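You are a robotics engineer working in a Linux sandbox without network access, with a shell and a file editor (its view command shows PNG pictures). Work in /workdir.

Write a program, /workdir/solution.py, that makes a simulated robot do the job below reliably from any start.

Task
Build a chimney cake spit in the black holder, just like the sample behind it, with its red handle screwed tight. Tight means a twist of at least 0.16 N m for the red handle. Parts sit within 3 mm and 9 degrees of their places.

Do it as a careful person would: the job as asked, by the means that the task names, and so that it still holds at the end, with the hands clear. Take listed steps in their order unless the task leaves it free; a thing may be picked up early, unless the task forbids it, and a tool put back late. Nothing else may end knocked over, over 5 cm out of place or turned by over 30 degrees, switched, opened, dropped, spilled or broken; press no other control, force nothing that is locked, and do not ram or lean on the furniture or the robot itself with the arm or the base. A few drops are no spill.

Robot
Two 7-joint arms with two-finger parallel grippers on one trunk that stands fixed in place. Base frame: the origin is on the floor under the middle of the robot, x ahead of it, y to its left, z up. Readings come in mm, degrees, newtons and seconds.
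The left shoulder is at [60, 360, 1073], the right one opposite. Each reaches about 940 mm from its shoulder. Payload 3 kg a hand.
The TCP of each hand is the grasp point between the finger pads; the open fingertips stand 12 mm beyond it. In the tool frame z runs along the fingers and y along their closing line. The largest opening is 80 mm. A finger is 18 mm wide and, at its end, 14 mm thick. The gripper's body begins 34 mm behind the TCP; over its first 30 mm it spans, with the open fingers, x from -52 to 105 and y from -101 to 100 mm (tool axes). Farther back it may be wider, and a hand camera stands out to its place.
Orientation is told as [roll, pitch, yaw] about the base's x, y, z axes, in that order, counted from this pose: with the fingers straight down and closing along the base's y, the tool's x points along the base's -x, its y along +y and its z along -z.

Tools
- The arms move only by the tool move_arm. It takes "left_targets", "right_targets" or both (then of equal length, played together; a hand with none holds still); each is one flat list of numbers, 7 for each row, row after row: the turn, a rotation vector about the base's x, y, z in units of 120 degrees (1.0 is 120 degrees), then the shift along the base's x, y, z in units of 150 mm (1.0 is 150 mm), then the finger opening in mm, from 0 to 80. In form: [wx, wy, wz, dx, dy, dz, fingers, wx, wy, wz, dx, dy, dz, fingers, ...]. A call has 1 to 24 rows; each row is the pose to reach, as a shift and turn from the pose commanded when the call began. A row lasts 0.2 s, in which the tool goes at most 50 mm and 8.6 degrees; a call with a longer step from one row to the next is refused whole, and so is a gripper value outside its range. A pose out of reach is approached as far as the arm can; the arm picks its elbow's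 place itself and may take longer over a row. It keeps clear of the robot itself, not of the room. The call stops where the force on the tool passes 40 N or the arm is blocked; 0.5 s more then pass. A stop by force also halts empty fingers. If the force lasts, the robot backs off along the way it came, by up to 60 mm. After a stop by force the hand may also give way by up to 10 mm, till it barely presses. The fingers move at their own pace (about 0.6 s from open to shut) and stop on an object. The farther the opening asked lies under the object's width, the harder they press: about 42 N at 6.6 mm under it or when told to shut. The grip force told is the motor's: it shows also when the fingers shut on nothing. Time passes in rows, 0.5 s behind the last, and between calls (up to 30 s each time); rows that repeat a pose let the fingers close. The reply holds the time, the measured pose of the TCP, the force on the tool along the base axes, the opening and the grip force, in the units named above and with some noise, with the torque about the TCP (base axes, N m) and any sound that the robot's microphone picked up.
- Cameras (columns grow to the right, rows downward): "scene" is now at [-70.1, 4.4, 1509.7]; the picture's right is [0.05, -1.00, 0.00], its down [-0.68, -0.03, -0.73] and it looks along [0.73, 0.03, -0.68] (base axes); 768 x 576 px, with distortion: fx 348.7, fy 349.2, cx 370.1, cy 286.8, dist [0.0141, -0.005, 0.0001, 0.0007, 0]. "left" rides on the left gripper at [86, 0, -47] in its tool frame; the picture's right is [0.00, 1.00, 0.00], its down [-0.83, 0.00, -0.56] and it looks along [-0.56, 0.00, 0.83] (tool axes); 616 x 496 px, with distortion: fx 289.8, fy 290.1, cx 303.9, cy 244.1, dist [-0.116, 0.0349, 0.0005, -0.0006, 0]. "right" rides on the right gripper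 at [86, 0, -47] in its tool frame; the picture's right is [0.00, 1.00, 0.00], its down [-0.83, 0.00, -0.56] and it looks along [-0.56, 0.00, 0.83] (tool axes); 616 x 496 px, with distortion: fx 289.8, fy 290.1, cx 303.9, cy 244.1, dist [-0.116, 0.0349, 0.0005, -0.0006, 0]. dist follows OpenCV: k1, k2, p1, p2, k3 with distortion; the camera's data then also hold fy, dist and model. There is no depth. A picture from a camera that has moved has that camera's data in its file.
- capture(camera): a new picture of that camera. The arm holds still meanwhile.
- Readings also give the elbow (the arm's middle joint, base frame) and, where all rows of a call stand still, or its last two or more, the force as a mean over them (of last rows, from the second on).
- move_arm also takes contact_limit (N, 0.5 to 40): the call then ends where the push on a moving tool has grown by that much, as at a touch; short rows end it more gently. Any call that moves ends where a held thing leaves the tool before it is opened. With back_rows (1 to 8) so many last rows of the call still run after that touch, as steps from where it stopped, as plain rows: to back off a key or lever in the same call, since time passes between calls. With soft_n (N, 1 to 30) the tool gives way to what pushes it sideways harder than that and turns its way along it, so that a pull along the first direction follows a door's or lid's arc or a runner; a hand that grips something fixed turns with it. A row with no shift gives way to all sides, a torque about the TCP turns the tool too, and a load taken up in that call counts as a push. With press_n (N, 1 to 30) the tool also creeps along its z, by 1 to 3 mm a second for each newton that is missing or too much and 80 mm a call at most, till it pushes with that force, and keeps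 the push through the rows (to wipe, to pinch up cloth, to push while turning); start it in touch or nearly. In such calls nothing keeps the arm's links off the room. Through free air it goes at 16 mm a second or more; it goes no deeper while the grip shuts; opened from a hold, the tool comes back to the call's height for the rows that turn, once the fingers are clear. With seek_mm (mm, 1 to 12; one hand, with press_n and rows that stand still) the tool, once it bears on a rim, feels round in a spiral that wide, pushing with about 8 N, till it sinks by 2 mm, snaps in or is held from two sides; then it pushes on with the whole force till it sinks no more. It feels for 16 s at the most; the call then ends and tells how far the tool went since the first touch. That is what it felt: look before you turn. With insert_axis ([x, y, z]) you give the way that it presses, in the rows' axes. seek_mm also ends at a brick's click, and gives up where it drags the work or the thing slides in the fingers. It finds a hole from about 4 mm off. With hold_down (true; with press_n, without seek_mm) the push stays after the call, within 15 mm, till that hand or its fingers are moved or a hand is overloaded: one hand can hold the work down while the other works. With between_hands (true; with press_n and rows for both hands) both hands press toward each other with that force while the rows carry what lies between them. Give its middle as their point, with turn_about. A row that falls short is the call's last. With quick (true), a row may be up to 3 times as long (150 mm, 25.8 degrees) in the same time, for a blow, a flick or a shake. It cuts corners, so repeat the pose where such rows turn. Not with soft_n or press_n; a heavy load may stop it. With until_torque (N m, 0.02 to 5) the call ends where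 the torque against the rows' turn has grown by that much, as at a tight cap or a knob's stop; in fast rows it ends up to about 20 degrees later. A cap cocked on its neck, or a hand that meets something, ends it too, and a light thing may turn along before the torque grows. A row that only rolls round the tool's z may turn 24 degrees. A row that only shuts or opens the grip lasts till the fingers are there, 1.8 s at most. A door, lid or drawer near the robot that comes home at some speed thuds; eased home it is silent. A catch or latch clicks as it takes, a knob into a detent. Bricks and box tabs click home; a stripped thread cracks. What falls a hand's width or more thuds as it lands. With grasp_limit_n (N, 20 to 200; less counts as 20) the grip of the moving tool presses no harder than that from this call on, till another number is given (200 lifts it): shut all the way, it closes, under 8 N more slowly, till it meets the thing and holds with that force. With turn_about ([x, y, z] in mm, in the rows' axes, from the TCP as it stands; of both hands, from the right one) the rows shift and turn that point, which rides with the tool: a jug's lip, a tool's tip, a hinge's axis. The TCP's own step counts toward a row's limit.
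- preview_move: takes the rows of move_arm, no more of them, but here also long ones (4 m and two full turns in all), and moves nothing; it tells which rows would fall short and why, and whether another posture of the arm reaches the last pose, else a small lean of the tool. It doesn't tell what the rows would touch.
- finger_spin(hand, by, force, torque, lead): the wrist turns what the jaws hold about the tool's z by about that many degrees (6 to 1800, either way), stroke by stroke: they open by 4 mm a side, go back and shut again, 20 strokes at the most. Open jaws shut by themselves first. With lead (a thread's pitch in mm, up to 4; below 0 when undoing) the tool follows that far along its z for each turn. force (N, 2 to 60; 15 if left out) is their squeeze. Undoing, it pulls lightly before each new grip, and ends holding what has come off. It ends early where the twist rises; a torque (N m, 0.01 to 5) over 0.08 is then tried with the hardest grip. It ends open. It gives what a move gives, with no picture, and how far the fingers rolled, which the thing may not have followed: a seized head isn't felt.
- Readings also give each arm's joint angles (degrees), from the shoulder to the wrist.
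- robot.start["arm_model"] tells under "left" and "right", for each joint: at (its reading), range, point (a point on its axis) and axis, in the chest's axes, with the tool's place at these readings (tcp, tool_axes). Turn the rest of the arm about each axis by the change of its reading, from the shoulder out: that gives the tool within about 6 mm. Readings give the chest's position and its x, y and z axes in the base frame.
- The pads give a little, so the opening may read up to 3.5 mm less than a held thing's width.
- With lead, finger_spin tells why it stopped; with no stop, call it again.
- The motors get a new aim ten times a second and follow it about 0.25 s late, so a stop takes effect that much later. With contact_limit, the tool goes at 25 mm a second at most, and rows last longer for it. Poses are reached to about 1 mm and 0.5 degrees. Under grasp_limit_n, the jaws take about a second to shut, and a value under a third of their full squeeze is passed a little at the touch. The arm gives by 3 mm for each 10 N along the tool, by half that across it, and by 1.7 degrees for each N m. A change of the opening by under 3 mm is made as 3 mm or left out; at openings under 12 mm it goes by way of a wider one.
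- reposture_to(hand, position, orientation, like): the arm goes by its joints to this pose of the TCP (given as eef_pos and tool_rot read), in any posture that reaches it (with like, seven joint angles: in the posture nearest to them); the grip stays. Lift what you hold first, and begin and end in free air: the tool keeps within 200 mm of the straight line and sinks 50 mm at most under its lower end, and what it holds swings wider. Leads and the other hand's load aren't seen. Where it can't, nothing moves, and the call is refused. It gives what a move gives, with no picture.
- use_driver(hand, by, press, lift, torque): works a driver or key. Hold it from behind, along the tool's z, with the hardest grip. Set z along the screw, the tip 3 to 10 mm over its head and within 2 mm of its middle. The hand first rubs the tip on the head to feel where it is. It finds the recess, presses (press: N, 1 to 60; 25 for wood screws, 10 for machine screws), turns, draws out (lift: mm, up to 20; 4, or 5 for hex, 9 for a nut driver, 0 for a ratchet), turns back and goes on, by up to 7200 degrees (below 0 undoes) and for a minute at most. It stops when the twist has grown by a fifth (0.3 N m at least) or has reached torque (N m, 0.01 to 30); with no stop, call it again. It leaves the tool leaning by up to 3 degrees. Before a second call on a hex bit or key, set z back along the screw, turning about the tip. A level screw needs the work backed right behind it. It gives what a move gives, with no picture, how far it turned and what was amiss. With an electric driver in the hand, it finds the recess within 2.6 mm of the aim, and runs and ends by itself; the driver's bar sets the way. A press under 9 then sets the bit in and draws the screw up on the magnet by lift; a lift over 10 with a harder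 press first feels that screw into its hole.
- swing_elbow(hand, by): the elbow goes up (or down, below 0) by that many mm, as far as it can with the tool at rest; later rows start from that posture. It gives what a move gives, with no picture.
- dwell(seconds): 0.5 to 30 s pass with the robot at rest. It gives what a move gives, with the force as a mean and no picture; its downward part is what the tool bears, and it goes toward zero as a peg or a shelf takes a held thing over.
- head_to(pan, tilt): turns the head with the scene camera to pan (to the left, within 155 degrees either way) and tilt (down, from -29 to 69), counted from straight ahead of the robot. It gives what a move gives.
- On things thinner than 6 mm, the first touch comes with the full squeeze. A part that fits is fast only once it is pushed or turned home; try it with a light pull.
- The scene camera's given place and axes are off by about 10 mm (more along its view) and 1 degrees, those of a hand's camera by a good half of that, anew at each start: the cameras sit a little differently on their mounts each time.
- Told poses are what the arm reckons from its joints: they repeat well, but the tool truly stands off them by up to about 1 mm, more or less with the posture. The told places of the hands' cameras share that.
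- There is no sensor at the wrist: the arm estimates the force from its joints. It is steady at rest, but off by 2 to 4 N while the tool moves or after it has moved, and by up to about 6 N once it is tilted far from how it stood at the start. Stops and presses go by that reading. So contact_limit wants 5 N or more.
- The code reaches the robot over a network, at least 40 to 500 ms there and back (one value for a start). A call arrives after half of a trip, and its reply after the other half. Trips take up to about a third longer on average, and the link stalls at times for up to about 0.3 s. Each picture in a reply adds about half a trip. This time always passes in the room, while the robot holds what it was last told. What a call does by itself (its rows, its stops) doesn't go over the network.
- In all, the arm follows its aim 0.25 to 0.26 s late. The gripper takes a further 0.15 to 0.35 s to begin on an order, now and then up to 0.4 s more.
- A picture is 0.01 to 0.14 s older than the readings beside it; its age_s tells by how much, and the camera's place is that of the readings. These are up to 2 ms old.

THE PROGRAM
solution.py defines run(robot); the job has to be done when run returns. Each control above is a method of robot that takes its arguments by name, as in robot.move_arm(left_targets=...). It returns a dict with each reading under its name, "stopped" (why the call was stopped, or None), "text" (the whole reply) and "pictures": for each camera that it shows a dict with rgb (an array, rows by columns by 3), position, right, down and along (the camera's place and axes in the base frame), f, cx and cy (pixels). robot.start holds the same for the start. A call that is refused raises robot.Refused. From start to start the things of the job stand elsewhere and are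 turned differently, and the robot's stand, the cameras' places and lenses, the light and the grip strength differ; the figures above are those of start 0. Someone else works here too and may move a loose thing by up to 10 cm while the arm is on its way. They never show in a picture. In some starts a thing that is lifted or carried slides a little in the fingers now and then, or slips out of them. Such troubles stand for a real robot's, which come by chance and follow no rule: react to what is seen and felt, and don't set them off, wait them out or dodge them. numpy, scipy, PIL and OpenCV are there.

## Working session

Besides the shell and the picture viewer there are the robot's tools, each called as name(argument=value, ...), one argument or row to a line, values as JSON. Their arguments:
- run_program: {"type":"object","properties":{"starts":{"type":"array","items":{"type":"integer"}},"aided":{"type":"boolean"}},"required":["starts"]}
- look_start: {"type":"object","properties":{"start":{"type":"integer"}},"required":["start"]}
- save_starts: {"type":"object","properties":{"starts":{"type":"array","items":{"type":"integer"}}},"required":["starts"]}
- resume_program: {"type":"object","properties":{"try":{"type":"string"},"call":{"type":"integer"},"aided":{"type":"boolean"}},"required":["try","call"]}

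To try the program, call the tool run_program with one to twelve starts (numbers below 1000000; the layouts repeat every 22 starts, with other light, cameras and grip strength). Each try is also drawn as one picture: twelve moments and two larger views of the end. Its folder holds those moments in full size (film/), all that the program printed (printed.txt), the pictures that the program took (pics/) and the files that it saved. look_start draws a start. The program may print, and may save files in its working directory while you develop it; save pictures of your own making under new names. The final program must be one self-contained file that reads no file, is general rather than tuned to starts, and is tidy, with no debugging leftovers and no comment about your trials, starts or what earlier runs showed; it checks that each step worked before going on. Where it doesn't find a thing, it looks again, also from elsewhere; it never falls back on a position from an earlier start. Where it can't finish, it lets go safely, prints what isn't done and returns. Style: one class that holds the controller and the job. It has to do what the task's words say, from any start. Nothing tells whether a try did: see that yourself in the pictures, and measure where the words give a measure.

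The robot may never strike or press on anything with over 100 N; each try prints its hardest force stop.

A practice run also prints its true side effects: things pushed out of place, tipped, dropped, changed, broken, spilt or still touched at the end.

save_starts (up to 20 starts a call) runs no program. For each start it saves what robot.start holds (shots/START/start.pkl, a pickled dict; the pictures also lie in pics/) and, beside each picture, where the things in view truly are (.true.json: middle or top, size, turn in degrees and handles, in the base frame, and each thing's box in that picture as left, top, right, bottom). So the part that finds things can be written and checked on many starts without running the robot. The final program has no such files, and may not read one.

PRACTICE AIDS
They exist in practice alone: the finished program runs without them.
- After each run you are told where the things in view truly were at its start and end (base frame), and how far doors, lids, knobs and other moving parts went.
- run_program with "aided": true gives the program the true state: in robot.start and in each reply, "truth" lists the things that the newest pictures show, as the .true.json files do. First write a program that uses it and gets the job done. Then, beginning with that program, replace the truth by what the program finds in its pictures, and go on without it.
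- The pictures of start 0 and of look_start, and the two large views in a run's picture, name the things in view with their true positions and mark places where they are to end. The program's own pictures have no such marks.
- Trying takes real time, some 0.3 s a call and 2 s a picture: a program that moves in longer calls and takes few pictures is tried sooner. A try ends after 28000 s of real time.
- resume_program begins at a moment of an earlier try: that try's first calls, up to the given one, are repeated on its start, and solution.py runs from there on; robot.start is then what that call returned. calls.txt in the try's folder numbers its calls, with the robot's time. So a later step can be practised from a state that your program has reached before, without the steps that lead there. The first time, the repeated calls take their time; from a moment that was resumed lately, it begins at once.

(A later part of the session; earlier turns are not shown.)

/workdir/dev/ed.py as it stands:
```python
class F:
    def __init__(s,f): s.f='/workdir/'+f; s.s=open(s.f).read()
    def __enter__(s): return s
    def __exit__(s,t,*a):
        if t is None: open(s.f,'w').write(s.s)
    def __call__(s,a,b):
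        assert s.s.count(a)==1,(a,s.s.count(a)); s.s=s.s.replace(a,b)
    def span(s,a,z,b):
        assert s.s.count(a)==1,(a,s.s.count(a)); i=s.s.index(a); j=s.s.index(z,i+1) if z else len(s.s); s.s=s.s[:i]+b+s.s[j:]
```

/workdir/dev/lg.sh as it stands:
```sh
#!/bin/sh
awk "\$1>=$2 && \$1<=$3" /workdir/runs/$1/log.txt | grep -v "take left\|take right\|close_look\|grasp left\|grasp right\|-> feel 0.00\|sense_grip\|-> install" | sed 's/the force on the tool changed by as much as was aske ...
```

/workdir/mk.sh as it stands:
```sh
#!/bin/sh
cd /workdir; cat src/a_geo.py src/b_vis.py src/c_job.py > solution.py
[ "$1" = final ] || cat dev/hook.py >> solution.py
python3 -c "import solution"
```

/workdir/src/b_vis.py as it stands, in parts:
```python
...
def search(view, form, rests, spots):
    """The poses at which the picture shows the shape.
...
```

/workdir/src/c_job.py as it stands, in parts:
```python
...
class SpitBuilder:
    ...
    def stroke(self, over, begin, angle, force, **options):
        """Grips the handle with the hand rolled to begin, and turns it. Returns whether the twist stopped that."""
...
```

resume_program(
  try="042_start79",
  call=266,
  aided=true,
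)

```text
start 79: the program ran to its end; ended at 1390 s after 714 calls; force stops 0; side effects: none; picture: runs/044_start79/film.png
truly, at the start (base frame, mm): square spindle middle [869.0, -150.0, 852.0], turned -79.0 degrees; brass cog middle [608.0, 70.0, 749.0], turned -71.0 degrees; wooden roller middle [806.0, 168.0, 771.0], turned -93.0 degrees; guard disc middle [670.0, -162.0, 747.0], turned -51.0 degrees; wooden roller middle [713.0, 282.0, 771.0], turned -100.0 degrees; guard disc middle [685.0, 195.0, 747.0], turned -66.0 degrees; red handle middle [695.0, -249.0, 777.0], turned -130.0 degrees; spindle block middle [869.0, -150.0, 755.0], turned -79.0 degrees
truly, at the end (base frame, mm): brass cog middle [770.0, 0.0, 788.0], turned -94.0 degrees; wooden roller middle [770.0, 0.0, 904.0], turned -96.0 degrees; guard disc middle [770.0, 0.0, 942.0], turned -9.0 degrees; wooden roller middle [770.0, 0.0, 828.0], turned -96.0 degrees; guard disc middle [770.0, -1.0, 866.0], turned -96.0 degrees; red handle middle [770.0, 0.0, 987.0], turned -119.0 degrees; sample spit middle [966.0, 0.0, 886.0], turned -120.0 degrees; spindle block middle [869.0, -150.0, 755.0], turned -79.0 degrees
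open 0:0.02/-114/999
23.4 0:0.00/-114/999
on 3:-0.15/-116/999 6:0.07/-119/999 7:0.23/-119/999 9:0.32/-119/999 12:0.24/-120/999 13:0.47/-120/999
off 6:-0.06/-113/999 -2:-0.09/-106/999 -6:-0.24/-103/999 -10:-0.30/-99/999 -18:-0.21/-91/999 -26:-0.04/-83/999 -41:-0.03/-68/999 -56:0.10/-52/999 -71:-0.07/-37/999 -101:-0.08/-7/999
on -81:0.08/-27/999 -66:-0.05/-42/999 -51:-0.10/-57/999 -36:0.04/-72/999 -26:-0.05/-82/999 -16:0.04/-92/999 -8:0.08/-100/999 -2:0.32/-106/999 3:0.23/-111/999 7:0.17/-115/999 12:0.29/-119/999 15:0.39/-120/999
open 16:-0.08/-119/999
```

```bash
cd /workdir && ./mk.sh final; grep -B1 -A6 "stroke" runs/042_start79/log.txt | tail -22 | sed 's/  */ /g' | cut -c1-260; cat > dev/t22.py <<'EOF'
import glob,re
for f in sorted(glob.glob('/workdir/runs/03[134]*/log.txt')+glob.glob('/workdir/runs/04*/log.txt')+glob.glob('/workdir/runs/05*/log.txt')):
    out=[];n=0
    for l in open(f):
        m=re.search(r' stroke \w+ \[.*\] y(-?\d+) l\d+ (-?\d+) (\d+)',l)
        if m: y0=int(m[1])-int(m[2]); n+=1
        m=re.search(r'stop .*torque.*\] y(-?\d+) l\d+ \[.*\] \[.*, (.*)\]',l)
        if m: out.append('%d:%d/%s'%(n,(y0-int(m[1]))%360,m[2]))
    print(f.split('/')[3],*out)
EOF
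python3 dev/t22.py | paste - - | column -t -s$'\t'
```

```text
 510.6 -> stroke False
 510.6 stroke right [ 769.6 0.6 1000.3] y27 l2 -90 170 25
 520.6 -> stroke False
 520.6 stroke right [769.6 0.6 999.8] y27 l2 -90 170 25
 530.0 -> stroke False
 530.0 stroke right [769.6 0.6 999.3] y27 l2 -90 170 25
 538.5 stop stopped in row 4 (right hand): the torque grew by the amount asked; the commanded pose is now the measured one [769.6 -0.2 999.2] y54 l2 [-0.7, 2.0, 1.9] [-0.2, -0.27, 0.12]
 538.5 -> stroke True
 538.5 stroke right [769.6 0.6 999.3] y27 l2 -20 40 36
 548.7 -> stroke False
 548.7 stroke right [769.6 0.6 998.8] y27 l2 -90 170 25
 558.0 stop stopped in row 9 (right hand): the torque grew by the amount asked; the commanded pose is now the measured one [768.8 -0.3 998.8] y-24 l1 [-1.7, 1.4, 1.7] [-0.26, -0.16, -0.04]
 558.0 -> stroke True
 558.0 stroke right [769.6 0.6 998.8] y27 l2 -20 40 36
 566.6 stop stopped in row 10 (right hand): the torque grew by the amount asked; the commanded pose is now the measured one [769.6 0.3 998.7] y31 l2 [-0.7, 0.2, 2.3] [-0.12, -0.43, 0.13]
 566.6 -> stroke True
 572.0 lift_over right red handle 201.00
 572.0 travel right [ 711.4 -29. 1078.3] y27 l25
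 573.3 pic 46 [22 20 5 99 -3 36 2]
 573.3 -> seat red handle 0.34
 573.3 -> screw True
 573.3 travel right [ 440. -470. 1070.1] y0 l0bash: column: command not found
```

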